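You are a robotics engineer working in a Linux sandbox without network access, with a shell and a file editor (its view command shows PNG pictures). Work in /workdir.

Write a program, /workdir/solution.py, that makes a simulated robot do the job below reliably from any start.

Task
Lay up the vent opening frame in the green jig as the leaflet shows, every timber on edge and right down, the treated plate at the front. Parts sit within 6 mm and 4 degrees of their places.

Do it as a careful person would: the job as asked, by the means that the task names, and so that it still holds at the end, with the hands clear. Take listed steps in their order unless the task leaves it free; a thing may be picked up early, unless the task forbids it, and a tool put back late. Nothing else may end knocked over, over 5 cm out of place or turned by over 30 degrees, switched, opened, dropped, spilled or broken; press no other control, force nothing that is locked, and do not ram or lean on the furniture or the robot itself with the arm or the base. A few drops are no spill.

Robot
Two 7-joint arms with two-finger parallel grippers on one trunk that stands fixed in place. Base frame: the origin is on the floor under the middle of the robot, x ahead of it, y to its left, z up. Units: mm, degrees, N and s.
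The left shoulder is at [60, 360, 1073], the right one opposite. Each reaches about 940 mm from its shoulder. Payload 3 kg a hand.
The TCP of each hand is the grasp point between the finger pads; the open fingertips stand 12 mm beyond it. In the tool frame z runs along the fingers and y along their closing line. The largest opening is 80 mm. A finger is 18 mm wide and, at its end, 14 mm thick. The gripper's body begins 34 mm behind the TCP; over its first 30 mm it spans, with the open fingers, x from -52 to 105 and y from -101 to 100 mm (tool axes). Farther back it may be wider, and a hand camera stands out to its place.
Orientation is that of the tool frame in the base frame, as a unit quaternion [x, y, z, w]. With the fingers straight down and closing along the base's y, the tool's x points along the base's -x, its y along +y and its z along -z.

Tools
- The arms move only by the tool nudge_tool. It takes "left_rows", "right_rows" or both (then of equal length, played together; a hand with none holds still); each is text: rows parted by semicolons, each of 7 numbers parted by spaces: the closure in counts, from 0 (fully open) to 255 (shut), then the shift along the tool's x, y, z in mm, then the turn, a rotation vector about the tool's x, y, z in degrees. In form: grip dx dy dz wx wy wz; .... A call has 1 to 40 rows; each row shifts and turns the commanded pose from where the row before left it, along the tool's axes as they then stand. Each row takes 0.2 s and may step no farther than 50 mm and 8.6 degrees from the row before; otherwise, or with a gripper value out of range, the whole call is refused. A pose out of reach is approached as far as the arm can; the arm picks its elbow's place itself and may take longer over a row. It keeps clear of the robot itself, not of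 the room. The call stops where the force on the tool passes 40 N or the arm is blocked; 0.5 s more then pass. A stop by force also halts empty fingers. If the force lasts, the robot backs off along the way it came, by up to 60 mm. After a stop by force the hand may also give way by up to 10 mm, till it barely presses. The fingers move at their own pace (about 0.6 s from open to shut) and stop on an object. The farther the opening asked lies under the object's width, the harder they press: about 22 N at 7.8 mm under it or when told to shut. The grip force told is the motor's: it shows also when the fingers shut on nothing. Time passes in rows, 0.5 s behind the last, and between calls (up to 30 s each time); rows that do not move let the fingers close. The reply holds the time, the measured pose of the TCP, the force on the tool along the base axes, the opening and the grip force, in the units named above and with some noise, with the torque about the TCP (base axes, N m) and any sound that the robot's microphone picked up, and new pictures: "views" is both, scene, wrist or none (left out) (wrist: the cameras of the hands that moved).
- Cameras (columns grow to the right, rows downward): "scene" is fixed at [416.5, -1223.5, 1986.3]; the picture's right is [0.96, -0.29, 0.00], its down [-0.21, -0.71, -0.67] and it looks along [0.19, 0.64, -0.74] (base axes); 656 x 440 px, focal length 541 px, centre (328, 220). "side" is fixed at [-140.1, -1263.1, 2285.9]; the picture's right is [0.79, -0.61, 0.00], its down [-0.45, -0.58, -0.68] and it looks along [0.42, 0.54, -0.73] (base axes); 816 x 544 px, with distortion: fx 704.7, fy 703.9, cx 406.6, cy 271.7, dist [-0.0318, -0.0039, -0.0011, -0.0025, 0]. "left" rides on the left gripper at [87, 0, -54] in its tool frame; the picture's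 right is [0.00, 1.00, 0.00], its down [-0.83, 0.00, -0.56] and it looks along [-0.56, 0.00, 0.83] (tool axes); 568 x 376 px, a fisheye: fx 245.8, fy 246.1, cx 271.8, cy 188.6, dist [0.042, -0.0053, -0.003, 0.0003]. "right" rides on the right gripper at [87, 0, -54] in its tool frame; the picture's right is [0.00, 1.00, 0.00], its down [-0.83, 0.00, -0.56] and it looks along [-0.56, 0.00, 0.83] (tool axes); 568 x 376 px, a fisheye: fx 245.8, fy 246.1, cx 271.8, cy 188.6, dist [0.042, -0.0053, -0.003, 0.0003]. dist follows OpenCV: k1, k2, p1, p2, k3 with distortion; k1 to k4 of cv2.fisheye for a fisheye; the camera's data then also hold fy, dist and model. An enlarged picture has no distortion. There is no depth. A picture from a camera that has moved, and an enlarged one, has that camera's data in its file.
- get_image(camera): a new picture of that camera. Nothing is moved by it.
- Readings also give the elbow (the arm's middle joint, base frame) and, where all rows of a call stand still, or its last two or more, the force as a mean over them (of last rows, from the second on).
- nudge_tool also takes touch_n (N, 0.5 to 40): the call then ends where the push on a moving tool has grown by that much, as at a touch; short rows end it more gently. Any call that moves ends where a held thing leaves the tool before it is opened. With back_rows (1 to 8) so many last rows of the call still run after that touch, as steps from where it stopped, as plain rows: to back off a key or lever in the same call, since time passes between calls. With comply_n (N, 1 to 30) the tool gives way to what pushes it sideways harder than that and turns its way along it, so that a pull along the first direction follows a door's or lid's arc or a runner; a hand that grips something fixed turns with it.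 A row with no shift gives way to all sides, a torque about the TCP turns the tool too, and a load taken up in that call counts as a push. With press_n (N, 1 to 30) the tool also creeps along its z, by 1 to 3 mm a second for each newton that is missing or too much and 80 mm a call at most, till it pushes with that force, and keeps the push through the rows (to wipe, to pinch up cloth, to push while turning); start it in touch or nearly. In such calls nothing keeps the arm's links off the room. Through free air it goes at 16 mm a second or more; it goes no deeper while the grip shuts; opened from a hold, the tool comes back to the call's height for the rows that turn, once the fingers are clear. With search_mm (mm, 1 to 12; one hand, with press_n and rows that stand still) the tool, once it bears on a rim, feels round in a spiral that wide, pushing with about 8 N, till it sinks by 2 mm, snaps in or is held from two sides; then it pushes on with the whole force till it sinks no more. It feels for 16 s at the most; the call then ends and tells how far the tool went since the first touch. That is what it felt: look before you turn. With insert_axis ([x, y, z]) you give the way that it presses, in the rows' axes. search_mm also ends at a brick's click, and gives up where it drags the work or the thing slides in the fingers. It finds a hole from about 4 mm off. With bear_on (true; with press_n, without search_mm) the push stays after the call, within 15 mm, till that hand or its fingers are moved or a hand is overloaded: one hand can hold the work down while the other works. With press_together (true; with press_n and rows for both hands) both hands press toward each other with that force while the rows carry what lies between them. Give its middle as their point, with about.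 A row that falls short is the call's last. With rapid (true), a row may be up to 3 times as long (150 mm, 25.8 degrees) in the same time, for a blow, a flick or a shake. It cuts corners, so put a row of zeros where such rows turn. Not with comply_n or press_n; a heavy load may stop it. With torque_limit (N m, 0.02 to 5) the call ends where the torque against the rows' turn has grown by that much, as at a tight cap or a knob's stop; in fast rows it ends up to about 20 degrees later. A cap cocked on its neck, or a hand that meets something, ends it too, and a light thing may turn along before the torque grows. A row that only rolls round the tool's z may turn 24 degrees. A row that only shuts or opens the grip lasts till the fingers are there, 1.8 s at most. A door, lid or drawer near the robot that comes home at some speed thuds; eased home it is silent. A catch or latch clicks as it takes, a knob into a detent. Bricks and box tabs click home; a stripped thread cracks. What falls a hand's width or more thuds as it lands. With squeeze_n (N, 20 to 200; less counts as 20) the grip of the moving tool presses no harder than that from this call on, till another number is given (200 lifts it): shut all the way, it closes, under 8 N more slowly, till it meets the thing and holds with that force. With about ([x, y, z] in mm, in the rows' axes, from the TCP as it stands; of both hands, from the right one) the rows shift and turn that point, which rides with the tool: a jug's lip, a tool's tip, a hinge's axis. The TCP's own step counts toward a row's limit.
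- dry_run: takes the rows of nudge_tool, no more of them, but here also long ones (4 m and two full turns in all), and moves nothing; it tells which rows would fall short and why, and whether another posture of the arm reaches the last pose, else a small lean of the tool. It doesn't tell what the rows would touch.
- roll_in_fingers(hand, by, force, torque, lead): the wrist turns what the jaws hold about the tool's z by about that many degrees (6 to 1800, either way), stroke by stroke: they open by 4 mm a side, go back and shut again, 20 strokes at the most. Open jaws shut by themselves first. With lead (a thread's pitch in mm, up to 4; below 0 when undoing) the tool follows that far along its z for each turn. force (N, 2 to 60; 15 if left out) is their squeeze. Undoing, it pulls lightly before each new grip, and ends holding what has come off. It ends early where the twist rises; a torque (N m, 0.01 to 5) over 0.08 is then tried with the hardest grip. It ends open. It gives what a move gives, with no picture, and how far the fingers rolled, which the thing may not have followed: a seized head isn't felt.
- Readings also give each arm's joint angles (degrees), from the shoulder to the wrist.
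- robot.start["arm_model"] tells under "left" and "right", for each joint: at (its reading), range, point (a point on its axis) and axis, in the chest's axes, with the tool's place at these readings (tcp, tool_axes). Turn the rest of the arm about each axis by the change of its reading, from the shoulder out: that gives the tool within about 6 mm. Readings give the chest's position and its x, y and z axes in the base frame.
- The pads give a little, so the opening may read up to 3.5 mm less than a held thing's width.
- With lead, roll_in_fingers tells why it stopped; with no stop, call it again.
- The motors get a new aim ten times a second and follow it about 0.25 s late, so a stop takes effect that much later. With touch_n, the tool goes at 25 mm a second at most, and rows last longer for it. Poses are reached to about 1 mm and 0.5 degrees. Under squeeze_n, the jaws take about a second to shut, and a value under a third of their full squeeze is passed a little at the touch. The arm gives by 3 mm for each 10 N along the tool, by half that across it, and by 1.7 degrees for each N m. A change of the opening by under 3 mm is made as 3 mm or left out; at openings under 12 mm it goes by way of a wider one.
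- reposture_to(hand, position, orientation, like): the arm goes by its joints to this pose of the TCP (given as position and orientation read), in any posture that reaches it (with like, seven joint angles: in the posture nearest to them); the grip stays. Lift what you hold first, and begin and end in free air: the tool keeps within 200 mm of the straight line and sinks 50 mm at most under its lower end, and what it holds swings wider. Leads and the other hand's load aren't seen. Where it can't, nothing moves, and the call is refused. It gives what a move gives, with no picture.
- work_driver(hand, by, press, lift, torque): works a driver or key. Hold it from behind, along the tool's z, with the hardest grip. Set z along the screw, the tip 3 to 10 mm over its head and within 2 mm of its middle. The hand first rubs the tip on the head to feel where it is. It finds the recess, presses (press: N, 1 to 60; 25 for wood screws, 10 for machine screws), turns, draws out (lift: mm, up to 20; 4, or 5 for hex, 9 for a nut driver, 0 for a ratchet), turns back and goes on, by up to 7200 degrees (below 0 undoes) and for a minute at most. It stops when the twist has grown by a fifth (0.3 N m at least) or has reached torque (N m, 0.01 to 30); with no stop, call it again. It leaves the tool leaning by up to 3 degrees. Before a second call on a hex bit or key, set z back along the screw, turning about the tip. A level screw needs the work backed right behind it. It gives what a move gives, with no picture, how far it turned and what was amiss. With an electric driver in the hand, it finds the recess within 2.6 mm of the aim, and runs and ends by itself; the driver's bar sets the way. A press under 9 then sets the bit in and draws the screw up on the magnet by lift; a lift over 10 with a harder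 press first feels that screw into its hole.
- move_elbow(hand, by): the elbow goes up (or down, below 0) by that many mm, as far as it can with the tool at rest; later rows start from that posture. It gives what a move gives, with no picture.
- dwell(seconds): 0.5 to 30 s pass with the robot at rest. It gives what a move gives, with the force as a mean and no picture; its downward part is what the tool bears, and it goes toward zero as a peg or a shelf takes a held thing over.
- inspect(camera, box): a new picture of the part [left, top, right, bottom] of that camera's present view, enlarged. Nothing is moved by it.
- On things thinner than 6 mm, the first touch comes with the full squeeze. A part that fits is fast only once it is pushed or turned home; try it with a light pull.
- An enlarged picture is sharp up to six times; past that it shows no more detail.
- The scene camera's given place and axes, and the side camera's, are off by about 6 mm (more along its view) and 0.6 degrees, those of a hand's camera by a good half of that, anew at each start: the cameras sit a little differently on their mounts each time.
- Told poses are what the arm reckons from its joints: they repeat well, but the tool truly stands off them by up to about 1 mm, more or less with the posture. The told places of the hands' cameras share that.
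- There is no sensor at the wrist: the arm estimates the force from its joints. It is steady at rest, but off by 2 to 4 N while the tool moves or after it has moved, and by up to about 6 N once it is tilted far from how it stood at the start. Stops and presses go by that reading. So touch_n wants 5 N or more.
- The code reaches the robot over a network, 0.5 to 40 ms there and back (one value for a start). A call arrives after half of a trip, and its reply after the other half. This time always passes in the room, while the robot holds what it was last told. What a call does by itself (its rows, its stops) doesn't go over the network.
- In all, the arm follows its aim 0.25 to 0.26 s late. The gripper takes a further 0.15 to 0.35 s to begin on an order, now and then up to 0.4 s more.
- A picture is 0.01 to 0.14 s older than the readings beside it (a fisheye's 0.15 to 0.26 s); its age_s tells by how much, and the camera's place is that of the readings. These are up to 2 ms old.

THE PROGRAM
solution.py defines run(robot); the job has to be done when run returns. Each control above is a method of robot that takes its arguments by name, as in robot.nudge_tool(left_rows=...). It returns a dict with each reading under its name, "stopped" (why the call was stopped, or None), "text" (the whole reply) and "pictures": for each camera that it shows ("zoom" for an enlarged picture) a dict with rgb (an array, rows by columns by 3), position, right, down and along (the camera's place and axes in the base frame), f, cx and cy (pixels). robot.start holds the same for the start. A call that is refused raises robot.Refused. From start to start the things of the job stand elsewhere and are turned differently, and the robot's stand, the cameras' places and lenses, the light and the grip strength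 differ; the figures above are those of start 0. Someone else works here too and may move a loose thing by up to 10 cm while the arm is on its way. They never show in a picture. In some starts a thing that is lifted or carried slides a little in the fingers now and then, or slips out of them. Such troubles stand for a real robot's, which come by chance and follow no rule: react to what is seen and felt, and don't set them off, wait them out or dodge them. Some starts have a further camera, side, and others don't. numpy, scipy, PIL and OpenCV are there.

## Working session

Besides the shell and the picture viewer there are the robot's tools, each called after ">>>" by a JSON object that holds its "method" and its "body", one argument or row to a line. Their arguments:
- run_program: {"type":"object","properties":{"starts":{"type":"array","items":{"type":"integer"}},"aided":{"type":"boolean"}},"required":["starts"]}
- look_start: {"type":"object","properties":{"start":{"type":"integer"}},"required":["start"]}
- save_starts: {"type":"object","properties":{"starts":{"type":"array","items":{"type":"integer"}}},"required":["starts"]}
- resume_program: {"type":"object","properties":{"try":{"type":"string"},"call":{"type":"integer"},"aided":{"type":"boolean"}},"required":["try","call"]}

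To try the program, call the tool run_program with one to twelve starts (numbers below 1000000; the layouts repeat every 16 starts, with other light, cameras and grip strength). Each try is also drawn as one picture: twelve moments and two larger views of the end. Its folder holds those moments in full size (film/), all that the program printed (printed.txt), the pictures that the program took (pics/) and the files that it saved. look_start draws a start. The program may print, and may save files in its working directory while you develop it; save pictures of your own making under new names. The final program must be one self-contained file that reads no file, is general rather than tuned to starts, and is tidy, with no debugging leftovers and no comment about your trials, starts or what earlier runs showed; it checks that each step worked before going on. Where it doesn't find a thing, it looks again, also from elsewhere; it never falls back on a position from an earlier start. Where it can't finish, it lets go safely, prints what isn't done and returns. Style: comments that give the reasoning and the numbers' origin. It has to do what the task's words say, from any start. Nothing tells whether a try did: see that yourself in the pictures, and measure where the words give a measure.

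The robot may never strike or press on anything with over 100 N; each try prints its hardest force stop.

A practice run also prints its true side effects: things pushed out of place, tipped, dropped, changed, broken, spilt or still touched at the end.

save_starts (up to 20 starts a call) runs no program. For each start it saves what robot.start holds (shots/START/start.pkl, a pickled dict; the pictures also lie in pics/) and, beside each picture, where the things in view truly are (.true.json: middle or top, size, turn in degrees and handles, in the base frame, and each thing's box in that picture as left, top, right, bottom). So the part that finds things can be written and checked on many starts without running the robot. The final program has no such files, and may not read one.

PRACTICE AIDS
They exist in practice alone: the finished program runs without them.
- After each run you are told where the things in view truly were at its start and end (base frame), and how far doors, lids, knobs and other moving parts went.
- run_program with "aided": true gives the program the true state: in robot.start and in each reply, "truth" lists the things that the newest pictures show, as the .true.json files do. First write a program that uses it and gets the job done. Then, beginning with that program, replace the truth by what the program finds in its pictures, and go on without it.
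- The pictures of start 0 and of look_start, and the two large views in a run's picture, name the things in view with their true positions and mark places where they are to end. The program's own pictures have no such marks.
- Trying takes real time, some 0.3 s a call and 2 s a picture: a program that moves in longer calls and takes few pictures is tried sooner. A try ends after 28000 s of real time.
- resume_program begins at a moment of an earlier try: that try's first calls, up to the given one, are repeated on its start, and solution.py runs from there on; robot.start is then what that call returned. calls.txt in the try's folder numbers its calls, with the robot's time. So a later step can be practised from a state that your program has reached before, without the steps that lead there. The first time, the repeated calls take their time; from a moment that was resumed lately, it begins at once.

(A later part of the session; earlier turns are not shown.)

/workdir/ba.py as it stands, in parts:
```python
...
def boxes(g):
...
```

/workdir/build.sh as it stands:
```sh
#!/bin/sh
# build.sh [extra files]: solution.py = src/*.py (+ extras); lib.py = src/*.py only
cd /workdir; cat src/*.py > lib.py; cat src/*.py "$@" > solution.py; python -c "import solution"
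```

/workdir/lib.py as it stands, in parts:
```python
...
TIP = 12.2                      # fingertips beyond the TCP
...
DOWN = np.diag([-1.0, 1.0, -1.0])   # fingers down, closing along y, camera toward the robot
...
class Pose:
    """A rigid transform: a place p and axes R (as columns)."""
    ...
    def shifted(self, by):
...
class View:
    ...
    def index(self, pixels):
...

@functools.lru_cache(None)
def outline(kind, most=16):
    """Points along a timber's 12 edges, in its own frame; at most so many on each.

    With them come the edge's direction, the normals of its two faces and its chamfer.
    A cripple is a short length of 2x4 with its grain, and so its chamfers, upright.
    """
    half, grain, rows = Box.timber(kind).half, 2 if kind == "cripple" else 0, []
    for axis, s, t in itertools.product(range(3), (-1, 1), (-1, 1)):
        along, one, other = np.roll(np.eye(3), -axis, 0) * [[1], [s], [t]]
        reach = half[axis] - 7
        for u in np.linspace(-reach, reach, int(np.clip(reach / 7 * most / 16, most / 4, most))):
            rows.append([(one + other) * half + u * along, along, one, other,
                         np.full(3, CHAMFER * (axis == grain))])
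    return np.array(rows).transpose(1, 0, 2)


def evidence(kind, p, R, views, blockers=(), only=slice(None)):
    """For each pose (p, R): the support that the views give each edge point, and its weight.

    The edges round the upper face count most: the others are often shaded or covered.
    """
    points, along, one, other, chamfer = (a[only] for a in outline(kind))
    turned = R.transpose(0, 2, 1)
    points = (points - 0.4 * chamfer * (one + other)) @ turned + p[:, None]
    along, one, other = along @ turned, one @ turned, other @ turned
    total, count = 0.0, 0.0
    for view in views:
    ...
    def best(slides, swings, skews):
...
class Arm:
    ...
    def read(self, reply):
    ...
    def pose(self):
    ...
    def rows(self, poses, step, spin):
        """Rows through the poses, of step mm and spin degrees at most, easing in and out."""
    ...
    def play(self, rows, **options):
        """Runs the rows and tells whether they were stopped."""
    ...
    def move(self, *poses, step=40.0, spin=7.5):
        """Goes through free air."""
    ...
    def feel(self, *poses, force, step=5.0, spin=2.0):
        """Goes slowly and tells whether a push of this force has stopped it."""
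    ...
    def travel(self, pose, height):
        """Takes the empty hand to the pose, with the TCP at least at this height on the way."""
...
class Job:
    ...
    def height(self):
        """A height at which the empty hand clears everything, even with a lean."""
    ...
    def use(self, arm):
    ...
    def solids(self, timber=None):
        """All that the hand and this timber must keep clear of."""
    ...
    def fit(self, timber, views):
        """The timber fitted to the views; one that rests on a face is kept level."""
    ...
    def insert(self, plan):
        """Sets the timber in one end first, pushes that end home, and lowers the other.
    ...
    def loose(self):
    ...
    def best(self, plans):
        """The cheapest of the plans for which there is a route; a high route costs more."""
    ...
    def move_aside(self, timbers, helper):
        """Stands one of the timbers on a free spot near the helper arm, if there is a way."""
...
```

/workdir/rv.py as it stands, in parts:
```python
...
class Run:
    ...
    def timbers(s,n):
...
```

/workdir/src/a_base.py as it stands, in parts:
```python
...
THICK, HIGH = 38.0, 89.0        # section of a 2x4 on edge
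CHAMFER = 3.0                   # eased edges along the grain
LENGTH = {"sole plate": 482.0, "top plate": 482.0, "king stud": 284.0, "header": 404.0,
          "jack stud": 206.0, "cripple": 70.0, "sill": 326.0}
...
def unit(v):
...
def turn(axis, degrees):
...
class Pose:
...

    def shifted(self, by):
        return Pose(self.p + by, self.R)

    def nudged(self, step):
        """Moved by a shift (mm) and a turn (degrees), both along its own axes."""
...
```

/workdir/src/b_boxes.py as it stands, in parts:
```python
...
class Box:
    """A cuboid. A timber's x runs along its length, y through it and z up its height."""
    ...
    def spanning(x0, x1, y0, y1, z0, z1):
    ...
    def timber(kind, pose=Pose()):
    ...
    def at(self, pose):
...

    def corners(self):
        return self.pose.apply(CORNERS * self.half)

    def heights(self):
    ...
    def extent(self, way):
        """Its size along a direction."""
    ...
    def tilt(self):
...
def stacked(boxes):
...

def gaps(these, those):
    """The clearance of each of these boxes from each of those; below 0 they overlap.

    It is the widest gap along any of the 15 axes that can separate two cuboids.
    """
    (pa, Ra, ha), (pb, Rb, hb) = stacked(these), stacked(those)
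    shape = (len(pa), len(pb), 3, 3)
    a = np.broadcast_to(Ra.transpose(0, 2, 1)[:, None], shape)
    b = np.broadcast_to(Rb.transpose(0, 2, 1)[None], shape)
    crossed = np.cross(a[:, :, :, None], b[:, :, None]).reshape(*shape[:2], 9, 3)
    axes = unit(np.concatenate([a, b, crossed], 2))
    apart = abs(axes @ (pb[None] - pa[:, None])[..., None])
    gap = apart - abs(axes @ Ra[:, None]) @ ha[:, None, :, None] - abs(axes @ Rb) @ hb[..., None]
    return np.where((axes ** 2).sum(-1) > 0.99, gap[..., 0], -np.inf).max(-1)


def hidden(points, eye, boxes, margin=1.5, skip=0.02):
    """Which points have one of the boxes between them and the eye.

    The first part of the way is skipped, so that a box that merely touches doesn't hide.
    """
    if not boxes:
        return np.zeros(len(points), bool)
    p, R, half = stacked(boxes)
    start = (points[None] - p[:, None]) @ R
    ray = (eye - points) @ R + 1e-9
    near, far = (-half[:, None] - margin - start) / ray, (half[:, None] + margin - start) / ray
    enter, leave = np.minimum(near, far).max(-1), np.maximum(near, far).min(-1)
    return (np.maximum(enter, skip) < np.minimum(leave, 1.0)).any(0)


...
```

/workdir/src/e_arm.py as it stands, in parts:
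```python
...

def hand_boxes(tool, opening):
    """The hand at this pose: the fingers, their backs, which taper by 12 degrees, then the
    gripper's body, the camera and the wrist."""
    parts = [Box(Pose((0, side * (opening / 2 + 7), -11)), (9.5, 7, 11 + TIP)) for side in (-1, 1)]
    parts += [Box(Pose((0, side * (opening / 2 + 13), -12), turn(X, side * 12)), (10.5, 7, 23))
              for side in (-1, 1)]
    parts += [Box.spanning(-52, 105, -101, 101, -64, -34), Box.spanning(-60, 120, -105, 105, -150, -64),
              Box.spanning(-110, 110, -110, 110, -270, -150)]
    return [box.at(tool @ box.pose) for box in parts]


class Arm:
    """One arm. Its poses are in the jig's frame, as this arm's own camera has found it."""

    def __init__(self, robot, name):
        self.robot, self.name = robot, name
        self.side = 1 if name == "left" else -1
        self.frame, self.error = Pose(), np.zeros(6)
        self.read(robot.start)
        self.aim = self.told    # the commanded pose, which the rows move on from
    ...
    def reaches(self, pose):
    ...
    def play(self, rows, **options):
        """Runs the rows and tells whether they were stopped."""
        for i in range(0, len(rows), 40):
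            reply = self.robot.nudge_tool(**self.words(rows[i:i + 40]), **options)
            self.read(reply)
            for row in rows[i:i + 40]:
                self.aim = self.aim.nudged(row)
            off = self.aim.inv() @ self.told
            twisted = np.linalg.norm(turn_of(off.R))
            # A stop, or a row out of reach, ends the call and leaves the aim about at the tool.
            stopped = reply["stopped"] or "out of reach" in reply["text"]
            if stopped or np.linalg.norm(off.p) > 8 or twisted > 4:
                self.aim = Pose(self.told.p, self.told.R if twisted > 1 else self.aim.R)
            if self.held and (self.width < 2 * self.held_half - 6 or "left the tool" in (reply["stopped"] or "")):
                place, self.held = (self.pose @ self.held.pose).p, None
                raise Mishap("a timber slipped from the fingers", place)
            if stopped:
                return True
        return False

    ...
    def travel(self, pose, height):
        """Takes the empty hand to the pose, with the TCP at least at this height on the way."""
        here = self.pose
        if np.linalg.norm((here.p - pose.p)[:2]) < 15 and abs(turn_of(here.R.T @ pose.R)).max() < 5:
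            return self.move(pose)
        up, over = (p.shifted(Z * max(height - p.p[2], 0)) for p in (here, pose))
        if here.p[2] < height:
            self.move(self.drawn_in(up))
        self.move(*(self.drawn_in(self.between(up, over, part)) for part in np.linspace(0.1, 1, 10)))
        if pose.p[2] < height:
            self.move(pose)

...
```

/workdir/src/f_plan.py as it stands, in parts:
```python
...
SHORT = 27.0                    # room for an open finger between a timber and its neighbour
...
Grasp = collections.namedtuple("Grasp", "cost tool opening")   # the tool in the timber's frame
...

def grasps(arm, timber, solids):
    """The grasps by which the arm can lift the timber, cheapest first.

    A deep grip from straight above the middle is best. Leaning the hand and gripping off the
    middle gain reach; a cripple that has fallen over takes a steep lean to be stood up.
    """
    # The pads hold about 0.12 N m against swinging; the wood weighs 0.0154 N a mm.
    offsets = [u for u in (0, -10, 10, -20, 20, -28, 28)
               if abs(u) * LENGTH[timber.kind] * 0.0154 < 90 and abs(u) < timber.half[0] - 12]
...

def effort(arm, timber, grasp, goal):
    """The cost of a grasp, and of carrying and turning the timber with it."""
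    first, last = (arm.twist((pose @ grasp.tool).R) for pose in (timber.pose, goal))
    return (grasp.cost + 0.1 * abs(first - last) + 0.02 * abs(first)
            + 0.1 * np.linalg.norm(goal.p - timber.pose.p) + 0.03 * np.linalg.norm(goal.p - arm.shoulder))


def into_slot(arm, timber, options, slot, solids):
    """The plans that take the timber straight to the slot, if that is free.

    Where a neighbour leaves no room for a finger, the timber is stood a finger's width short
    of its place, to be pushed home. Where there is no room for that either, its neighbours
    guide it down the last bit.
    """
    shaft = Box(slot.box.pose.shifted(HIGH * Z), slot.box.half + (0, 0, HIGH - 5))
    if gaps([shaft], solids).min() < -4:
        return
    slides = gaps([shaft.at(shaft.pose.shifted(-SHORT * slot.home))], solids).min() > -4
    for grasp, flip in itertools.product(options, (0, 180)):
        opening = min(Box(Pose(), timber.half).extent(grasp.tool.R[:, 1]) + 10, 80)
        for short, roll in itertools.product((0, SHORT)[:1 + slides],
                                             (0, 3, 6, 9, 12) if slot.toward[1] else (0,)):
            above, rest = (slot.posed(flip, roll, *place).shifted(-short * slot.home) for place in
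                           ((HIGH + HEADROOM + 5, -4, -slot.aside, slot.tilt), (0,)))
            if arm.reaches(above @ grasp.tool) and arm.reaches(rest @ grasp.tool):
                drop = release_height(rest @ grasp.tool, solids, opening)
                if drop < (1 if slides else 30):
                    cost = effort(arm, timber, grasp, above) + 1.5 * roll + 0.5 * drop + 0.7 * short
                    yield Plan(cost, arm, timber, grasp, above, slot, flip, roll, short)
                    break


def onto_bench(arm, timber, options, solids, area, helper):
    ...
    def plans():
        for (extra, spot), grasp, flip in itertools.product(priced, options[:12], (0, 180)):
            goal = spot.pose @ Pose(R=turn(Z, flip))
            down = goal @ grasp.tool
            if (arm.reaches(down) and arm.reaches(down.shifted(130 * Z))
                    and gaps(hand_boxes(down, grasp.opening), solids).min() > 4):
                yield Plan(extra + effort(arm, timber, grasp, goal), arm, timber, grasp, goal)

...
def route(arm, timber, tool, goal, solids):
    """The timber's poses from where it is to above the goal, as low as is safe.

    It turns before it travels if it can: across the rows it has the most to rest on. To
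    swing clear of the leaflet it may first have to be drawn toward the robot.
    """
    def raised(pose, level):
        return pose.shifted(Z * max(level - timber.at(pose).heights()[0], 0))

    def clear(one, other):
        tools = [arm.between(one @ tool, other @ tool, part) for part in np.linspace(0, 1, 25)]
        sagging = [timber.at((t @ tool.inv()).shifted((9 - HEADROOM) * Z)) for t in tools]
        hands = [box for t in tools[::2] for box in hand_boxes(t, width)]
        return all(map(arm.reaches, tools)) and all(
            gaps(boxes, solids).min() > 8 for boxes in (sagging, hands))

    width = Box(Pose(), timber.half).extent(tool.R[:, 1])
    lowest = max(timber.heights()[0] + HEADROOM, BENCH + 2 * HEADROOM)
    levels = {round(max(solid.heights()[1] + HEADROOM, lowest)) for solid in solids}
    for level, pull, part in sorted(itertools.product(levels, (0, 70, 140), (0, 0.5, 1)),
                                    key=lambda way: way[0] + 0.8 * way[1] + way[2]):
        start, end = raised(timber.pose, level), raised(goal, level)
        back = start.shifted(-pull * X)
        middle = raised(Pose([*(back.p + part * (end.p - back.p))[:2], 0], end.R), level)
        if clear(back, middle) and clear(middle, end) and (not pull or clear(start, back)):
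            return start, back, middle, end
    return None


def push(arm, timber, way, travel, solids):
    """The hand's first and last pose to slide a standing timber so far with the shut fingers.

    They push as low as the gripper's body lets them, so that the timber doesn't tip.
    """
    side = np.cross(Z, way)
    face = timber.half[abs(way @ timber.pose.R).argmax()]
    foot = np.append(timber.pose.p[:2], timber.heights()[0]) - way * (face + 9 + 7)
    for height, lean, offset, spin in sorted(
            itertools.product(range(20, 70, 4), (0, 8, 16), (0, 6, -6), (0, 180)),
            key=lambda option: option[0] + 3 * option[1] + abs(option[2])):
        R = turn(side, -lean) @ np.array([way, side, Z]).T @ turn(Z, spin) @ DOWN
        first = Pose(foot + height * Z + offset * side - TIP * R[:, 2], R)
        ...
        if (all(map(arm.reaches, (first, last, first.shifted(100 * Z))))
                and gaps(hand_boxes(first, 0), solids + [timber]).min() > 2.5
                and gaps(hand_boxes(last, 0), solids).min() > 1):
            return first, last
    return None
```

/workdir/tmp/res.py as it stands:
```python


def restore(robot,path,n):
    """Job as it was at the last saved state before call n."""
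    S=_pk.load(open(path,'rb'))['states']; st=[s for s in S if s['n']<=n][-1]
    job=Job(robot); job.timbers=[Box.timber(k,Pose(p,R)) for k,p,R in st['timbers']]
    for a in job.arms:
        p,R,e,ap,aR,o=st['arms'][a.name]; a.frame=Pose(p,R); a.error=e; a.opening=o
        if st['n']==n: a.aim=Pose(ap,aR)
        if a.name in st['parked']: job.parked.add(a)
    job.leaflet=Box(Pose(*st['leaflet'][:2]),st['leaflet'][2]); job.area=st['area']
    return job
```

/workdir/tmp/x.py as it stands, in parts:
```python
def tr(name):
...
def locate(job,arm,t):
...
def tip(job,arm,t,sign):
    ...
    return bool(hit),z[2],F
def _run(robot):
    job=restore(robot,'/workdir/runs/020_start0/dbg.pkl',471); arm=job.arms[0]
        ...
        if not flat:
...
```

>>> {"method": "resume_program", "body": {
  "try": "020_start0",
  "call": 471,
  "aided": true
}}

```text
start 0: the program ran to its end; ended at 1176 s after 165 calls; force stops 1, the hardest at 40 N; side effects: none; picture: runs/023_start0/film.png
truly, at the start (base frame, mm): treated sole plate middle [708.0, 263.0, 844.0], turned -3.0 degrees; top plate middle [742.0, -558.0, 844.0], turned -3.0 degrees; king stud middle [598.0, 178.0, 844.0], turned 6.0 degrees; king stud middle [819.0, -467.0, 844.0], turned 2.0 degrees; header piece middle [763.0, 344.0, 844.0], turned 3.0 degrees; header piece middle [740.0, -649.0, 844.0], turned 1.0 degrees; jack stud middle [610.0, 456.0, 844.0], turned -19.0 degrees; jack stud middle [834.0, 454.0, 844.0], turned 11.0 degrees; cripple block middle [798.0, 178.0, 844.0], turned 1.0 degrees; cripple block middle [599.0, -474.0, 844.0], turned -1.0 degrees; cripple block middle [508.0, -478.0, 844.0], turned 17.0 degrees; rough sill middle [778.0, -730.0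, 844.0], turned -4.0 degrees
truly, at the end (base frame, mm): treated sole plate middle [548.0, -150.0, 862.0], turned -90.0 degrees; top plate middle [872.0, -150.0, 862.0], turned -90.0 degrees; king stud middle [711.0, 73.0, 862.0], turned 0.0 degrees; king stud middle [711.0, -373.0, 862.0], turned 0.0 degrees; header piece middle [796.0, -151.0, 862.0], turned 90.0 degrees; header piece middle [834.0, -149.0, 862.0], turned 90.0 degrees; jack stud middle [672.0, 35.0, 862.0], turned 0.0 degrees; jack stud middle [673.0, -333.0, 862.0], turned 0.0 degrees; cripple block middle [602.0, -5.0, 862.0], turned 0.0 degrees; cripple block middle [603.0, -150.0, 862.0], turned 0.0 degrees; cripple block middle [603.0, -295.0, 862.0], turned 0.0 degrees; rough sill middle [632.0, -666.0, 844.0], turned 1.0 degrees
(0, 8, 4, 8) 0.91 (array([ -69., -465.,    1.]), 0.0, 90) (True, np.float64(0.0), [(-3, 8, 90), (-4, 6, 90), (-5, 13, 83), (3, 18, 61), (0, -1, 0)]) (array([ -72., -516.,   26.]), 3.0, 0)
(80, 8, 4, 8) 0.9 (array([ -75., -462.,    1.]), 3.0, 90) (True, np.float64(-0.1), [(-2, 7, 90), (0, 4, 90), (-5, 10, 88), (2, 13, 64), (0, 1, 90)]) (array([ -79., -467.,    1.]), 4.0, 90)
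(0, 8, 6, 8) 0.88 (array([ -79., -467.,    1.]), 4.0, 90) (True, np.float64(0.2), [(-3, 10, 90), (-4, 10, 88), (-5, 14, 85), (3, 19, 62), (1, 1, 0)]) (array([ -75., -515.,   26.]), 2.0, 0)
(0, 11, 6, 8) 0.9 (array([ -77., -460.,    1.]), 2.0, 90) (True, np.float64(0.0), [(-4, 10, 90), (-3, 7, 90), (-5, 11, 86), (0, 20, 67), (1, -1, 0)]) (array([ -79., -511.,   26.]), 3.0, 0)
(0, 6, 3, 8) 0.9 (array([ -82., -456.,    1.]), 3.0, 90) (True, np.float64(0.1), [(-2, 5, 90), (-5, 6, 90), (-4, 13, 80), (8, 17, 55), (0, 0, 90)]) (array([ -81., -460.,    1.]), 3.0, 90)
(0, 8, 2, 8) 0.9 (array([ -81., -460.,    1.]), 3.0, 90) (True, np.float64(-0.1), [(-1, 6, 90), (-2, 3, 90), (-5, 13, 86), (3, 16, 63), (2, 1, 3)]) (array([ -79., -516.,   26.]), 1.0, 0)
[165] END 222s real, 24 views, open 1
```

```bash
cd /workdir; cp tmp/x.py tmp/x_rake.py; python - <<'E'
s=open('tmp/x.py').read()
s=s[:s.index('def _run')]+'''
def drag(arm,spot,way,kind,R=DOWN,ps=(-3,3,6,9)):
    arm.opening=0; top=Pose(spot+Z*TIP,R); arm.travel(top.shifted(15*Z),160)
    arm.feel(top.shifted(-5*Z),force=5,step=2); top=arm.pose.shifted(0.7*Z); out=[]
    for p in ps:
        arm.play(arm.rows([top.shifted(-p*Z)],3,2)); F=[]
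        for s in(1,-1,0):
            arm.play(arm.rows([top.shifted(-p*Z+s*10*way)],3,2)); F.append((round(float(arm.force@way),1),round(float(arm.force[2]),1),(tr(kind)[0]@way).round()))
        out.append((p,[tuple(map(float,f)) for f in F]))
    arm.move(top.shifted(60*Z)); print(kind,*out,sep='\\n')
def _run(robot):
    job=restore(robot,'/workdir/runs/020_start0/dbg.pkl',471); arm=job.arms[0]
    job.use(arm); job.area=np.array([-70,-520]),np.array([-60,-510]); job.move_aside(job.loose(),arm); t=job.loose()[0]
    tip(job,arm,t,1); flat,c=locate(job,arm,t)
    drag(arm,t.pose.p+19*Z,Y,'sill')
    drag(arm,np.array([-60,-222,89.]),X,'king stud')
    drag(arm,np.array([-162,-100,89.]),Y,'sole plate',ps=(-3,6))
    arm.opening=80; arm.travel(Pose((-100,-480,200),DOWN),200)
    r=robot.get_image(camera='scene'); c=r['pictures']['scene']; q=(arm.told.p+(0,0,30)-c['position'])@np.array([c['right'],c['down'],c['along']]).T; u,v=q[:2]/q[2]*c['f']+(c['cx'],c['cy'])
    r=robot.inspect(camera='scene',box=[int(u-55),int(v-45),int(u+55),int(v+35)]); cv2.imwrite('hand.png',r['pictures']['zoom']['rgb'][:,:,::-1])
'''
open('tmp/x.py','w').write(s)
E
./build.sh tmp/dbg.py tmp/res.py tmp/x.py; python -c "import mujoco" ; python -c "import numba"; which gcc cc g++
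```

```text
Traceback (most recent call last):
  File "<string>", line 1, in <module>
    import numba
ModuleNotFoundError: No module named 'numba'
which: no gcc in (/usr/local/sbin:/usr/local/bin:/usr/sbin:/usr/bin:/sbin:/bin)
which: no cc in (/usr/local/sbin:/usr/local/bin:/usr/sbin:/usr/bin:/sbin:/bin)
which: no g++ in (/usr/local/sbin:/usr/local/bin:/usr/sbin:/usr/bin:/sbin:/bin)
```

>>> {"method": "resume_program", "body": {
  "try": "020_start0",
  "call": 471,
  "aided": true
}}

```text
start 0: the program ran to its end; ended at 1046 s after 92 calls; force stops 3, the hardest at 46 N; side effects: none; picture: runs/024_start0/film.png
truly, at the start (base frame, mm): treated sole plate middle [708.0, 263.0, 844.0], turned -3.0 degrees; top plate middle [742.0, -558.0, 844.0], turned -3.0 degrees; king stud middle [598.0, 178.0, 844.0], turned 6.0 degrees; king stud middle [819.0, -467.0, 844.0], turned 2.0 degrees; header piece middle [763.0, 344.0, 844.0], turned 3.0 degrees; header piece middle [740.0, -649.0, 844.0], turned 1.0 degrees; jack stud middle [610.0, 456.0, 844.0], turned -19.0 degrees; jack stud middle [834.0, 454.0, 844.0], turned 11.0 degrees; cripple block middle [798.0, 178.0, 844.0], turned 1.0 degrees; cripple block middle [599.0, -474.0, 844.0], turned -1.0 degrees; cripple block middle [508.0, -478.0, 844.0], turned 17.0 degrees; rough sill middle [778.0, -730.0, 844.0], turned -4.0 degrees
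truly, at the end (base frame, mm): treated sole plate middle [549.0, -150.0, 862.0], turned -90.0 degrees; top plate middle [873.0, -150.0, 862.0], turned -90.0 degrees; king stud middle [711.0, 73.0, 862.0], turned 0.0 degrees; king stud middle [711.0, -372.0, 862.0], turned 0.0 degrees; header piece middle [796.0, -151.0, 862.0], turned 90.0 degrees; header piece middle [834.0, -149.0, 862.0], turned 90.0 degrees; jack stud middle [672.0, 35.0, 862.0], turned 0.0 degrees; jack stud middle [673.0, -333.0, 862.0], turned 0.0 degrees; cripple block middle [603.0, -5.0, 862.0], turned 0.0 degrees; cripple block middle [603.0, -150.0, 862.0], turned 0.0 degrees; cripple block middle [603.0, -295.0, 862.0], turned 0.0 degrees; rough sill middle [642.0, -614.0, 819.0], turned 3.0 degrees
sill
(-3, [(-1.0, 0.9, -465.0), (0.2, 0.6, -465.0), (0.2, -0.5, -465.0)])
(3, [(-6.4, 5.3, -460.0), (4.2, 5.4, -474.0), (-2.3, 6.3, -468.0)])
(6, [(-6.2, 9.7, -461.0), (7.6, 12.2, -474.0), (-6.1, 10.9, -471.0)])
(9, [(-11.0, 27.4, -458.0), (1.3, 4.8, -458.0), (9.5, 18.6, -460.0)])
king stud
(-3, [(1.5, -0.8, 0.0), (0.5, -0.6, 0.0), (0.7, 0.5, 0.0)])
(3, [(-8.2, 6.7, 0.0), (4.0, 5.0, 0.0), (-8.1, 8.2, 0.0)])
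(6, [(-3.3, 3.3, 0.0), (9.6, 11.6, 0.0), (-10.2, 15.2, 0.0)])
(9, [(-4.1, 5.5, 0.0), (9.6, 17.7, 0.0), (-8.6, 36.6, 0.0)])
sole plate
(-3, [(-0.5, -0.7, 1.0), (0.2, 0.2, 1.0), (-0.7, 0.1, 1.0)])
(6, [(-9.3, 11.4, 1.0), (10.1, 10.2, -1.0), (-7.3, 11.5, 0.0)])
[92] END 134s real, 6 views, open 1
```

```bash
cd /workdir; cat > tmp/rakesim.py <<'E'
import mujoco,numpy as np,sys
def model(W,mb,mf,kz,ku,lam,rnd):
    c=3;a,b=44.5,19
    sec=[(s*(a-c),t*b) for s in(-1,1) for t in(-1,1)]+[(s*a,t*(b-c)) for s in(-1,1) for t in(-1,1)]
    tv=' '.join(f'{x/1e3} {y/1e3} {z/1e3}' for x,z in sec for y in(-100,100))
    fs=[(s*(9-rnd),0) for s in(-1,1)]+[(s*9,rnd) for s in(-1,1)]+[(s*10.5,46) for s in(-1,1)]
    L=np.radians(lam); rot=lambda x,z:((x+9)*np.cos(L)+z*np.sin(L),-(x+9)*np.sin(L)+z*np.cos(L))
    fv=' '.join(f'{rot(x,z)[0]/1e3} {y/1e3} {rot(x,z)[1]/1e3}' for x,z in fs for y in(-14,14))
    return mujoco.MjModel.from_xml_string(f'''<mujoco><option timestep="0.002" cone="elliptic" impratio="10" integrator="implicitfast"/><default><geom solref="0.005 1" solimp="0.95 0.99 0.001"/></default>
<asset><mesh name="t" vertex="{tv}"/><mesh name="f" vertex="{fv}"/></asset><worldbody><geom type="plane" size="1 1 1" friction="{mb}"/>
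<body pos="-0.0445 0 0.019"><joint type="slide" axis="1 0 0"/><joint type="slide" axis="0 0 1"/><joint axis="0 1 0"/><geom type="mesh" mesh="t" mass="{W/9.81}" friction="{mb}"/></body>
<body gravcomp="1"><joint name="u" type="slide" axis="1 0 0" damping="{2*np.sqrt(ku*3e3)}"/><joint name="z" type="slide" axis="0 0 1" damping="{2*np.sqrt(kz*3e3)}"/><geom type="mesh" mesh="f" mass="3" friction="{mf}"/></body></worldbody>
<actuator><position joint="u" kp="{ku*1e3}"/><position joint="z" kp="{kz*1e3}"/></actuator></mujoco>''')
rng=np.random.default_rng(0)
def cases(n,lam):
    out=[]
    for i in range(n):
        p=dict(W=rng.choice([3.2,4.4,5,6.2,7.4]),mb=rng.uniform(.3,.6),mf=rng.uniform(.75,1.2),kz=rng.uniform(1.7,3.5),ku=rng.uniform(2,7),lam=lam,rnd=rng.uniform(.3,2))
        out.append((model(**p),p,rng.uniform(-2,2),rng.uniform(-1,1),rng.uniform(-.25,.25)))
    return out
def trial(case,x,verbose=False):
    m,p,du,dz,cp=case; d=mujoco.MjData(m); ov,pre,u1,z1,u2,z2,u3,z3=x
    pre=pre*p['W']/5
    pts=[(0,-3),(0,pre),(u1,z1+pre*.7),(u2,z2+pre*.3),(u3,z3),(u3+16,z3-3)]
    P=np.array([(-ov+du+u,38+dz*(i>0)-z+cp*min(u,5)) for i,(u,z) in enumerate(pts)])/1e3
    d.qpos[3:]=P[0]; peak=0
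    for a,b in zip(P,P[1:]):
        n=max(int(np.linalg.norm(b-a)/0.015/0.02),3)
        for k in range(n):
            d.ctrl[:]=a+(b-a)*(k+1)/n; mujoco.mj_step(m,d,10); peak=max(peak,np.hypot(*d.actuator_force))
        if verbose: print(np.degrees(d.qpos[2]).round(),(d.qpos[0]*1e3).round(),d.actuator_force.round(),end=' | ')
    mujoco.mj_step(m,d,300)
    return abs(np.degrees(d.qpos[2])-90)<10 and peak<38,peak,d.qpos[0]*1e3
if __name__=='__main__':
    lam=float(sys.argv[1]); C=cases(40,lam)
    mu=np.array([9,7,16,1,27,10,33,24.]); sd=np.array([2,2,4,2,4,4,4,1.5])
    for it in range(7):
        X=mu+sd*rng.normal(size=(36,8)); X[:,7]=np.minimum(X[:,7],27)
        S=np.array([np.mean([trial(c,x)[0] for c in C]) for x in X]); E=X[np.argsort(-S)[:9]]
        mu=E.mean(0); sd=0.6*E.std(0)+0.4*sd
        print(it,S.max(),S.mean().round(2),mu.round(1),sd.round(1),flush=True)
    R=[trial(c,mu) for c in cases(200,lam)]; print('test',np.mean([r[0] for r in R]),np.percentile([r[1] for r in R],[50,95]).round(),np.percentile([r[2] for r in R if r[0]],[5,50,95]).round())
E
export OMP_NUM_THREADS=1; (timeout 550 python tmp/rakesim.py 8 > tmp/o1 2>&1 & timeout 550 python tmp/rakesim.py 16 > tmp/o2 2>&1; wait); cat tmp/o1 tmp/o2
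```

```text
0 0.95 0.4 [10.2  7.4 15.3  2.2 25.8 11.6 34.1 25. ] [1.5 2.1 2.7 1.4 3.6 2.6 3.9 1.5]
1 0.95 0.74 [ 9.7  6.9 14.8  2.1 25.3 11.8 35.6 24.9] [1.2 1.5 1.6 1.1 3.1 2.2 2.8 1.6]
2 0.975 0.81 [10.1  6.5 14.8  2.1 26.3 12.  36.9 24.5] [1.  1.2 1.5 1.  2.6 2.  2.4 1.5]
3 0.975 0.86 [10.1  5.9 15.2  2.8 26.2 11.8 36.5 24.4] [0.9 0.9 1.4 0.6 2.4 2.  2.5 1.3]
4 1.0 0.88 [10.3  6.1 15.5  2.8 27.1 11.7 36.1 24.8] [0.5 0.6 1.4 0.5 2.1 2.  1.9 1. ]
5 1.0 0.89 [10.   6.  15.5  3.  26.7 11.4 36.5 24.4] [0.4 0.5 1.2 0.4 1.4 1.5 2.1 0.9]
6 1.0 0.95 [10.1  5.9 15.4  3.  27.4 11.6 37.5 24.6] [0.4 0.4 1.3 0.5 1.1 1.2 1.9 0.9]
test 1.0 [22. 32.] [49. 52. 55.]
0 0.95 0.4 [10.2  7.4 15.3  2.2 25.8 11.6 34.1 25. ] [1.5 2.1 2.7 1.4 3.6 2.6 3.9 1.5]
1 0.925 0.71 [10.   6.8 15.3  1.7 26.1 11.7 36.1 24.6] [1.2 1.6 2.1 1.2 2.7 2.1 3.7 1.6]
2 0.925 0.75 [10.3  6.2 16.1  1.4 26.1 11.8 36.9 24.1] [1.  1.2 1.6 1.1 2.3 1.8 3.3 1.4]
3 0.9 0.77 [10.4  6.2 17.   2.1 28.  12.4 36.8 24.6] [0.8 1.  1.6 0.7 2.  2.2 2.9 1.4]
4 0.925 0.83 [10.4  6.1 16.6  2.4 28.4 11.2 34.1 24.8] [0.6 0.9 1.7 0.5 1.9 2.2 2.3 1.4]
5 0.925 0.82 [10.   5.6 17.5  2.6 27.6 11.9 35.1 24.3] [0.5 0.6 1.5 0.5 1.2 1.9 2.3 1.3]
6 0.975 0.89 [10.1  5.6 16.8  3.  28.2 12.2 35.9 24.2] [0.4 0.4 1.4 0.5 1.  2.2 2.1 1.2]
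test 0.99 [23. 34.] [48. 51. 54.]
```

View /workdir/runs/024_start0/hand.png

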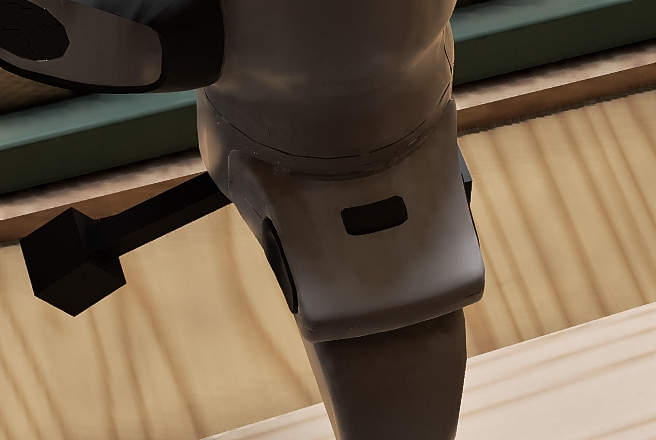

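```bash
cd /workdir; cp -r src tmp/src_v1; cat > tmp/rs2.py <<'E'
import sys; sys.path.insert(0,'/workdir/tmp')
import rakesim as r, numpy as np, mujoco
orig=mujoco.MjModel.from_xml_string
def run(phi,ov,n=60):
    ok=[]
    for i in range(n):
        p=dict(W=r.rng.choice([3.2,5,7.4]),mb=r.rng.uniform(.35,.55),mf=r.rng.uniform(.85,1.15),kz=r.rng.uniform(1.7,3.5),ku=r.rng.uniform(2,7),lam=8,rnd=r.rng.uniform(.3,2))
        a=np.radians(phi); c,s=np.cos(a),np.sin(a); sink=3*min(s,c)
        class M:
            @staticmethod
            def from_xml_string(x):
                x=x.replace('<worldbody>',f'<worldbody><geom type="box" pos="{-0.07*c-0.05} 0 {(0.07*s-sink/1e3)/2}" size="0.05 0.2 {max((0.07*s-sink/1e3)/2,1e-4)}" friction="0.43"/>')
                x=x.replace('<body pos="-0.0445 0 0.019">',f'<body euler="0 {phi} 0" pos="{(-44.5*c+19*s)/1e3} 0 {(44.5*s+19*c-sink)/1e3}">')
                return orig(x)
        class MM: MjModel=M
        r.mujoco=MM; m=r.model(**p); r.mujoco=mujoco
        d=mujoco.MjData(m); pre=1.2*p['W']; u0,z0=-ov*c+38*s,ov*s+38*c-sink; du=r.rng.uniform(-2,2)
        z0-=du*np.tan(a)
        pts=[(u0,z0+3),(u0,z0-pre*c)]+[q for q in[(5.4,35-.7*pre),(17.4,26.4-.3*pre),(27.5,13.4)] if q[0]>u0+2]+[(41,16)]
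        P=(np.array(pts)+(du,0))/1e3; d.qpos[3:]=P[0]; peak=0
        for A,B in zip(P,P[1:]):
            k=max(int(np.linalg.norm(B-A)/0.015/0.02),3)
            for j in range(k): d.ctrl[:]=A+(B-A)*(j+1)/k; mujoco.mj_step(m,d,10); peak=max(peak,np.hypot(*d.actuator_force))
        mujoco.mj_step(m,d,300); ok.append(abs(np.degrees(d.qpos[2])+phi-90)<10 and peak<39)
    return np.mean(ok).round(2)
for phi in(0,10,20,30,40,50,60): print(phi,[run(phi,ov) for ov in(7,10,13)],flush=True)
E
OMP_NUM_THREADS=1 python tmp/rs2.py
```

```text
0 [np.float64(1.0), np.float64(1.0), np.float64(1.0)]
10 [np.float64(1.0), np.float64(1.0), np.float64(1.0)]
20 [np.float64(1.0), np.float64(1.0), np.float64(0.98)]
30 [np.float64(0.98), np.float64(1.0), np.float64(1.0)]
40 [np.float64(1.0), np.float64(1.0), np.float64(1.0)]
50 [np.float64(0.98), np.float64(1.0), np.float64(1.0)]
60 [np.float64(0.03), np.float64(0.25), np.float64(0.35)]
```

```bash
cd /workdir; ls tmp/src_v1 | head -3; python - <<'E'
def sub(f,a,b,n=1):
    s=open(f).read(); assert s.count(a)>=1,(f,a); open(f,'w').write(s.replace(a,b,n))
def between(f,a,b,new):
    s=open(f).read(); i=s.index(a); j=s.index(b,i); open(f,'w').write(s[:i]+new+s[j:])
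between('src/b_boxes.py','def gaps(','def hidden(','''def clearance(these, those):
    """For two stacks of boxes, the gap between each pair; below 0 they overlap.

    It is the widest gap along any of the 15 axes that can separate two cuboids. For pairs
    that are well apart along x, y or z, that distance will do.
    """
    (pa, Ra, ha), (pb, Rb, hb) = these, those
    wide_a, wide_b = (abs(Ra) @ ha[..., None])[..., 0], (abs(Rb) @ hb[..., None])[..., 0]
    gap = (abs(pb - pa[:, None]) - wide_a[:, None] - wide_b).max(-1)
    i, j = np.nonzero(gap < 35)
    a, b = Ra[i].transpose(0, 2, 1), Rb[j].transpose(0, 2, 1)
    axes = unit(np.concatenate([a, b, np.cross(a[:, :, None], b[:, None]).reshape(-1, 9, 3)], 1))
    apart = (abs(axes @ (pb[j] - pa[i])[..., None])
             - abs(axes @ Ra[i]) @ ha[i, :, None] - abs(axes @ Rb[j]) @ hb[j, :, None])
    gap[i, j] = np.where((axes ** 2).sum(-1) > 0.99, apart[..., 0], -np.inf).max(-1, initial=-np.inf)
    return gap


def gaps(these, those):
    return clearance(stacked(these), stacked(those))


def distances(points, boxes):
    """How far each point is from the nearest of the boxes."""
    p, R, half = stacked(boxes)
    return (abs((points - p[:, None]) @ R) - half[:, None]).max(-1).min(0)


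''')
between('src/e_arm.py','def hand_boxes(','class Arm:','''@functools.lru_cache(None)
def hand_parts(opening):
    """The hand in the tool's frame; its underside was measured by touch."""
    tips = [Box(Pose((0, side * (opening / 2 + 7), -11)), (9.5, 7, 11 + TIP)) for side in (-1, 1)]
    backs = [Box(Pose((0, side * (opening / 2 + 13), -12), turn(X, side * 12)), (10.5, 7, 23))
             for side in (-1, 1)]
    return tips + backs + [Box.spanning(-22, 22, -101, 101, -70, -34),      # body
                           Box.spanning(-52, 0, -101, 101, -70, -42),       # its cable socket
                           Box.spanning(72, 106, -35, 35, -70, -45),        # camera
                           Box.spanning(-60, 120, -105, 105, -150, -70),
                           Box.spanning(-110, 110, -110, 110, -270, -150)]  # wrist


def hand_boxes(tool, opening):
    return [box.at(tool @ box.pose) for box in hand_parts(opening)]


def hand_room(tools, opening, solids):
    """For each pose of the tool, how far each part of the hand stays from the solids."""
    p, R, half = stacked(hand_parts(opening))
    places, axes = np.array([tool.p for tool in tools]), np.array([tool.R for tool in tools])
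    parts = ((p @ axes.transpose(0, 2, 1) + places[:, None]).reshape(-1, 3),
             (axes[:, None] @ R).reshape(-1, 3, 3), np.tile(half, (len(tools), 1)))
    return clearance(parts, stacked(solids)).min(1).reshape(len(tools), -1)


''')
sub('src/e_arm.py','''        up, over = (p.shifted''','''        # A hand that leans far hangs lower than its fingers.
        height += max(p.p[2] - TIP - min(box.heights()[0] for box in hand_boxes(p, 80)) for p in (here, pose))
        up, over = (p.shifted''')
sub('src/e_arm.py','"""Takes the empty hand to the pose, with the TCP at least at this height on the way."""','"""Takes the empty hand to the pose, by way of this height."""')
sub('src/e_arm.py','''            if stopped or np.linalg.norm(off.p) > 8''','''            if stopped or "press_n" in options or np.linalg.norm(off.p) > 8''')
sub('src/b_boxes.py','''    def corners(self):''','''    def shifted(self, by):
        return self.at(self.pose.shifted(by))

    def corners(self):''')
sub('src/a_base.py','''CHAMFER =''','''WEIGHT = 0.0154                 # N for each mm of length: a plate weighs 7.4 N
CHAMFER =''')
between('src/f_plan.py','def grasps(','def effort(','''def approach(timber, tool, by):
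    """The tool drawn back from a grasp: square off the timber's top if that faces up."""
    return tool.shifted(by * (timber.pose.R[:, 2] if timber.tilt() < 45 else -tool.R[:, 2]))


def lift(timber):
    """The room that it takes to lift the timber."""
    return [timber.shifted(height * Z) for height in (12, 40, 80)]


def grasps(arm, timber, solids):
    """The grasps by which the arm can lift the timber, cheapest first.

    A deep grip from straight above the middle is best. Leaning the hand and gripping off the
    middle gain reach. A cripple also fits the jaws lengthwise; if it has fallen over, it is
    taken with a steep lean, so that the opposite lean stands it up.
    """
    if gaps(lift(timber), solids).min() < -4:
        return []
    cripple = timber.kind == "cripple"
    steep = bool(cripple and timber.tilt() > 30)
    # The pads hold about 0.12 N m against swinging.
    offsets = [u for u in (0, -10, 10, -20, 20, -28, 28)
               if abs(u) * LENGTH[timber.kind] * WEIGHT < 90 and abs(u) < timber.half[0] - 12]
    leans = [*range(-30, 31, 5)] + [-55, -45, -38, 38, 45, 55] * steep
    found = []
    for across, width in ((0, THICK), (90, LENGTH["cripple"]))[:1 + cripple]:
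        options = []
        for end, spin, lean, depth, offset in itertools.product(
                (0, 180)[:1 + steep], (0, 180), leans, (18, 12, 8, 4) + (30,) * steep,
                [0] if across else offsets):
            tool = Pose(R=turn(X, end)) @ Pose((offset, 0, HIGH / 2 - depth),
                                               turn(Z, across + spin) @ DOWN @ turn(Y, lean))
            pose = timber.pose @ tool
            if pose.R[2, 2] < -0.55 and arm.reaches(pose) and arm.reaches(pose.shifted(70 * Z)):
                cost = 0.4 * abs(lean) + abs(18 - depth) + 4 * max(12 - depth, 0) + 0.6 * abs(offset)
                options.append((cost + across / 30, tool, pose, approach(timber, pose, 35)))
        for play in (14, 9, 6):
            if not options:
                break
            opening = min(width + play, 80)
            costs, tools, poses, before = zip(*options)
            room = np.minimum(hand_room(poses, opening, solids), hand_room(before, opening, solids))
            # The fingers' backs may ease a neighbour aside by a little, but their tips must fit.
            free = (room > (0.5, 0.5, -3, -3, 3, 3, 3, 3, 3)).all(1)
            free &= hand_room(poses, opening, [timber])[:, 4:].min(1) > 3
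            found += [Grasp(costs[i] + 0.5 * (14 - play) + 3 * max(4 - room[i, 2:4].min(), 0),
                            tools[i], opening) for i in np.flatnonzero(free)]
            options = list(itertools.compress(options, ~free))
    return sorted(found, key=lambda grasp: grasp.cost)


def release_height(tool, solids, opening):
    """How far above this pose the hand must stay, as its fingers don't fit between timbers."""
    free = hand_room([tool.shifted(h * Z) for h in range(45)], opening, solids).min(1) > 2
    return free.argmax() if free.any() else np.inf


''')
sub('src/f_plan.py','gaps([shaft.at(shaft.pose.shifted(-SHORT * slot.home))], solids)','gaps([shaft.shifted(-SHORT * slot.home)], solids)')
sub('src/f_plan.py','''    for grasp, flip in itertools.product(options, (0, 180)):
        opening = min(Box(Pose(), timber.half).extent(grasp.tool.R[:, 1]) + 10, 80)
''','''    for grasp, flip in itertools.product(options, (0, 180)):
        opening = min(round(timber.at(Pose()).extent(grasp.tool.R[:, 1])) + 10, 80)
''')
sub('src/f_plan.py','gaps(hand_boxes(down, grasp.opening), solids).min() > 4','hand_room([down], grasp.opening, solids).min() > 4')
sub('src/f_plan.py','''        hands = [box for t in tools[::2] for box in hand_boxes(t, width)]
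        return all(map(arm.reaches, tools)) and all(
            gaps(boxes, solids).min() > 8 for boxes in (sagging, hands))
''','''        return (all(map(arm.reaches, tools)) and gaps(sagging, solids).min() > 8
                and hand_room(tools, width, solids).min() > 8)
''')
sub('src/f_plan.py','width = Box(Pose(), timber.half).extent(tool.R[:, 1])','width = round(timber.at(Pose()).extent(tool.R[:, 1]))')
sub('src/f_plan.py','''gaps(hand_boxes(first, 0), solids + [timber]).min() > 2.5''','''hand_room([first], 0, solids + [timber]).min() > 2.5''')
sub('src/f_plan.py','''gaps(hand_boxes(last, 0), solids).min() > 1''','''hand_room([last], 0, solids).min() > 1''')
E
cat src/f_plan.py | sed -n '120,215p'
```

```text
a_base.py
b_boxes.py
c_view.py
                            tools[i], opening) for i in np.flatnonzero(free)]
            options = list(itertools.compress(options, ~free))
    return sorted(found, key=lambda grasp: grasp.cost)


def release_height(tool, solids, opening):
    """How far above this pose the hand must stay, as its fingers don't fit between timbers."""
    free = hand_room([tool.shifted(h * Z) for h in range(45)], opening, solids).min(1) > 2
    return free.argmax() if free.any() else np.inf


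def effort(arm, timber, grasp, goal):
    """The cost of a grasp, and of carrying and turning the timber with it."""
    first, last = (arm.twist((pose @ grasp.tool).R) for pose in (timber.pose, goal))
    return (grasp.cost + 0.1 * abs(first - last) + 0.02 * abs(first)
            + 0.1 * np.linalg.norm(goal.p - timber.pose.p) + 0.03 * np.linalg.norm(goal.p - arm.shoulder))


def into_slot(arm, timber, options, slot, solids):
    """The plans that take the timber straight to the slot, if that is free.

    Where a neighbour leaves no room for a finger, the timber is stood a finger's width short
    of its place, to be pushed home. Where there is no room for that either, its neighbours
    guide it down the last bit.
    """
    shaft = Box(slot.box.pose.shifted(HIGH * Z), slot.box.half + (0, 0, HIGH - 5))
    if gaps([shaft], solids).min() < -4:
        return
    slides = gaps([shaft.shifted(-SHORT * slot.home)], solids).min() > -4
    for grasp, flip in itertools.product(options, (0, 180)):
        opening = min(round(timber.at(Pose()).extent(grasp.tool.R[:, 1])) + 10, 80)
        for short, roll in itertools.product((0, SHORT)[:1 + slides],
                                             (0, 3, 6, 9, 12) if slot.toward[1] else (0,)):
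            above, rest = (slot.posed(flip, roll, *place).shifted(-short * slot.home) for place in
                           ((HIGH + HEADROOM + 5, -4, -slot.aside, slot.tilt), (0,)))
            if arm.reaches(above @ grasp.tool) and arm.reaches(rest @ grasp.tool):
                drop = release_height(rest @ grasp.tool, solids, opening)
                if drop < (1 if slides else 30):
                    cost = effort(arm, timber, grasp, above) + 1.5 * roll + 0.5 * drop + 0.7 * short
                    yield Plan(cost, arm, timber, grasp, above, slot, flip, roll, short)
                    break


def onto_bench(arm, timber, options, solids, area, helper):
    """The plans that stand the timber on a free spot of the area, near the helper arm."""
    (x0, y0), (x1, y1) = area
    spots = [timber.at(Pose((x, y, BENCH + HIGH / 2), turn(Z, heading)))
             for x in np.arange(x0, x1, 20) for y in np.arange(y0, y1, 15)
             for heading in (0, -15, 15, -30, 30, 90) if abs(y) > BOARD[1] + 30]
    things = [solid for solid in solids if solid is not TABLE]
    room = np.concatenate([gaps(spots[i:i + 500], things).min(1) for i in range(0, len(spots), 500)])

    def price(spot, gap):
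        # Within 740 mm of its shoulder, an arm takes a timber from straight above.
        beyond = np.linalg.norm((spot.pose.p - helper.shoulder)[:2]) - 740
        return 2 * max(beyond, 0) + 2 * max(35 - gap, 0)

    priced = sorted(((price(spot, gap), spot) for spot, gap in zip(spots, room) if gap > 14),
                    key=lambda pair: pair[0] + 0.1 * np.linalg.norm(pair[1].pose.p - timber.pose.p))

    def plans():
        for (extra, spot), grasp, flip in itertools.product(priced, options[:12], (0, 180)):
            goal = spot.pose @ Pose(R=turn(Z, flip))
            down = goal @ grasp.tool
            if (arm.reaches(down) and arm.reaches(down.shifted(130 * Z))
                    and hand_room([down], grasp.opening, solids).min() > 4):
                yield Plan(extra + effort(arm, timber, grasp, goal), arm, timber, grasp, goal)

    return itertools.islice(plans(), 400) if options else ()


def route(arm, timber, tool, goal, solids):
    """The timber's poses from where it is to above the goal, as low as is safe.

    It turns before it travels if it can: across the rows it has the most to rest on. To
    swing clear of the leaflet it may first have to be drawn toward the robot.
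    """
    def raised(pose, level):
        return pose.shifted(Z * max(level - timber.at(pose).heights()[0], 0))

    def clear(one, other):
        tools = [arm.between(one @ tool, other @ tool, part) for part in np.linspace(0, 1, 25)]
        sagging = [timber.at((t @ tool.inv()).shifted((9 - HEADROOM) * Z)) for t in tools]
        return (all(map(arm.reaches, tools)) and gaps(sagging, solids).min() > 8
                and hand_room(tools, width, solids).min() > 8)

    width = round(timber.at(Pose()).extent(tool.R[:, 1]))
    lowest = max(timber.heights()[0] + HEADROOM, BENCH + 2 * HEADROOM)
    levels = {round(max(solid.heights()[1] + HEADROOM, lowest)) for solid in solids}
    for level, pull, part in sorted(itertools.product(levels, (0, 70, 140), (0, 0.5, 1)),
                                    key=lambda way: way[0] + 0.8 * way[1] + way[2]):
        start, end = raised(timber.pose, level), raised(goal, level)
        back = start.shifted(-pull * X)
        middle = raised(Pose([*(back.p + part * (end.p - back.p))[:2], 0], end.R), level)
        if clear(back, middle) and clear(middle, end) and (not pull or clear(start, back)):
            return start, back, middle, end
```

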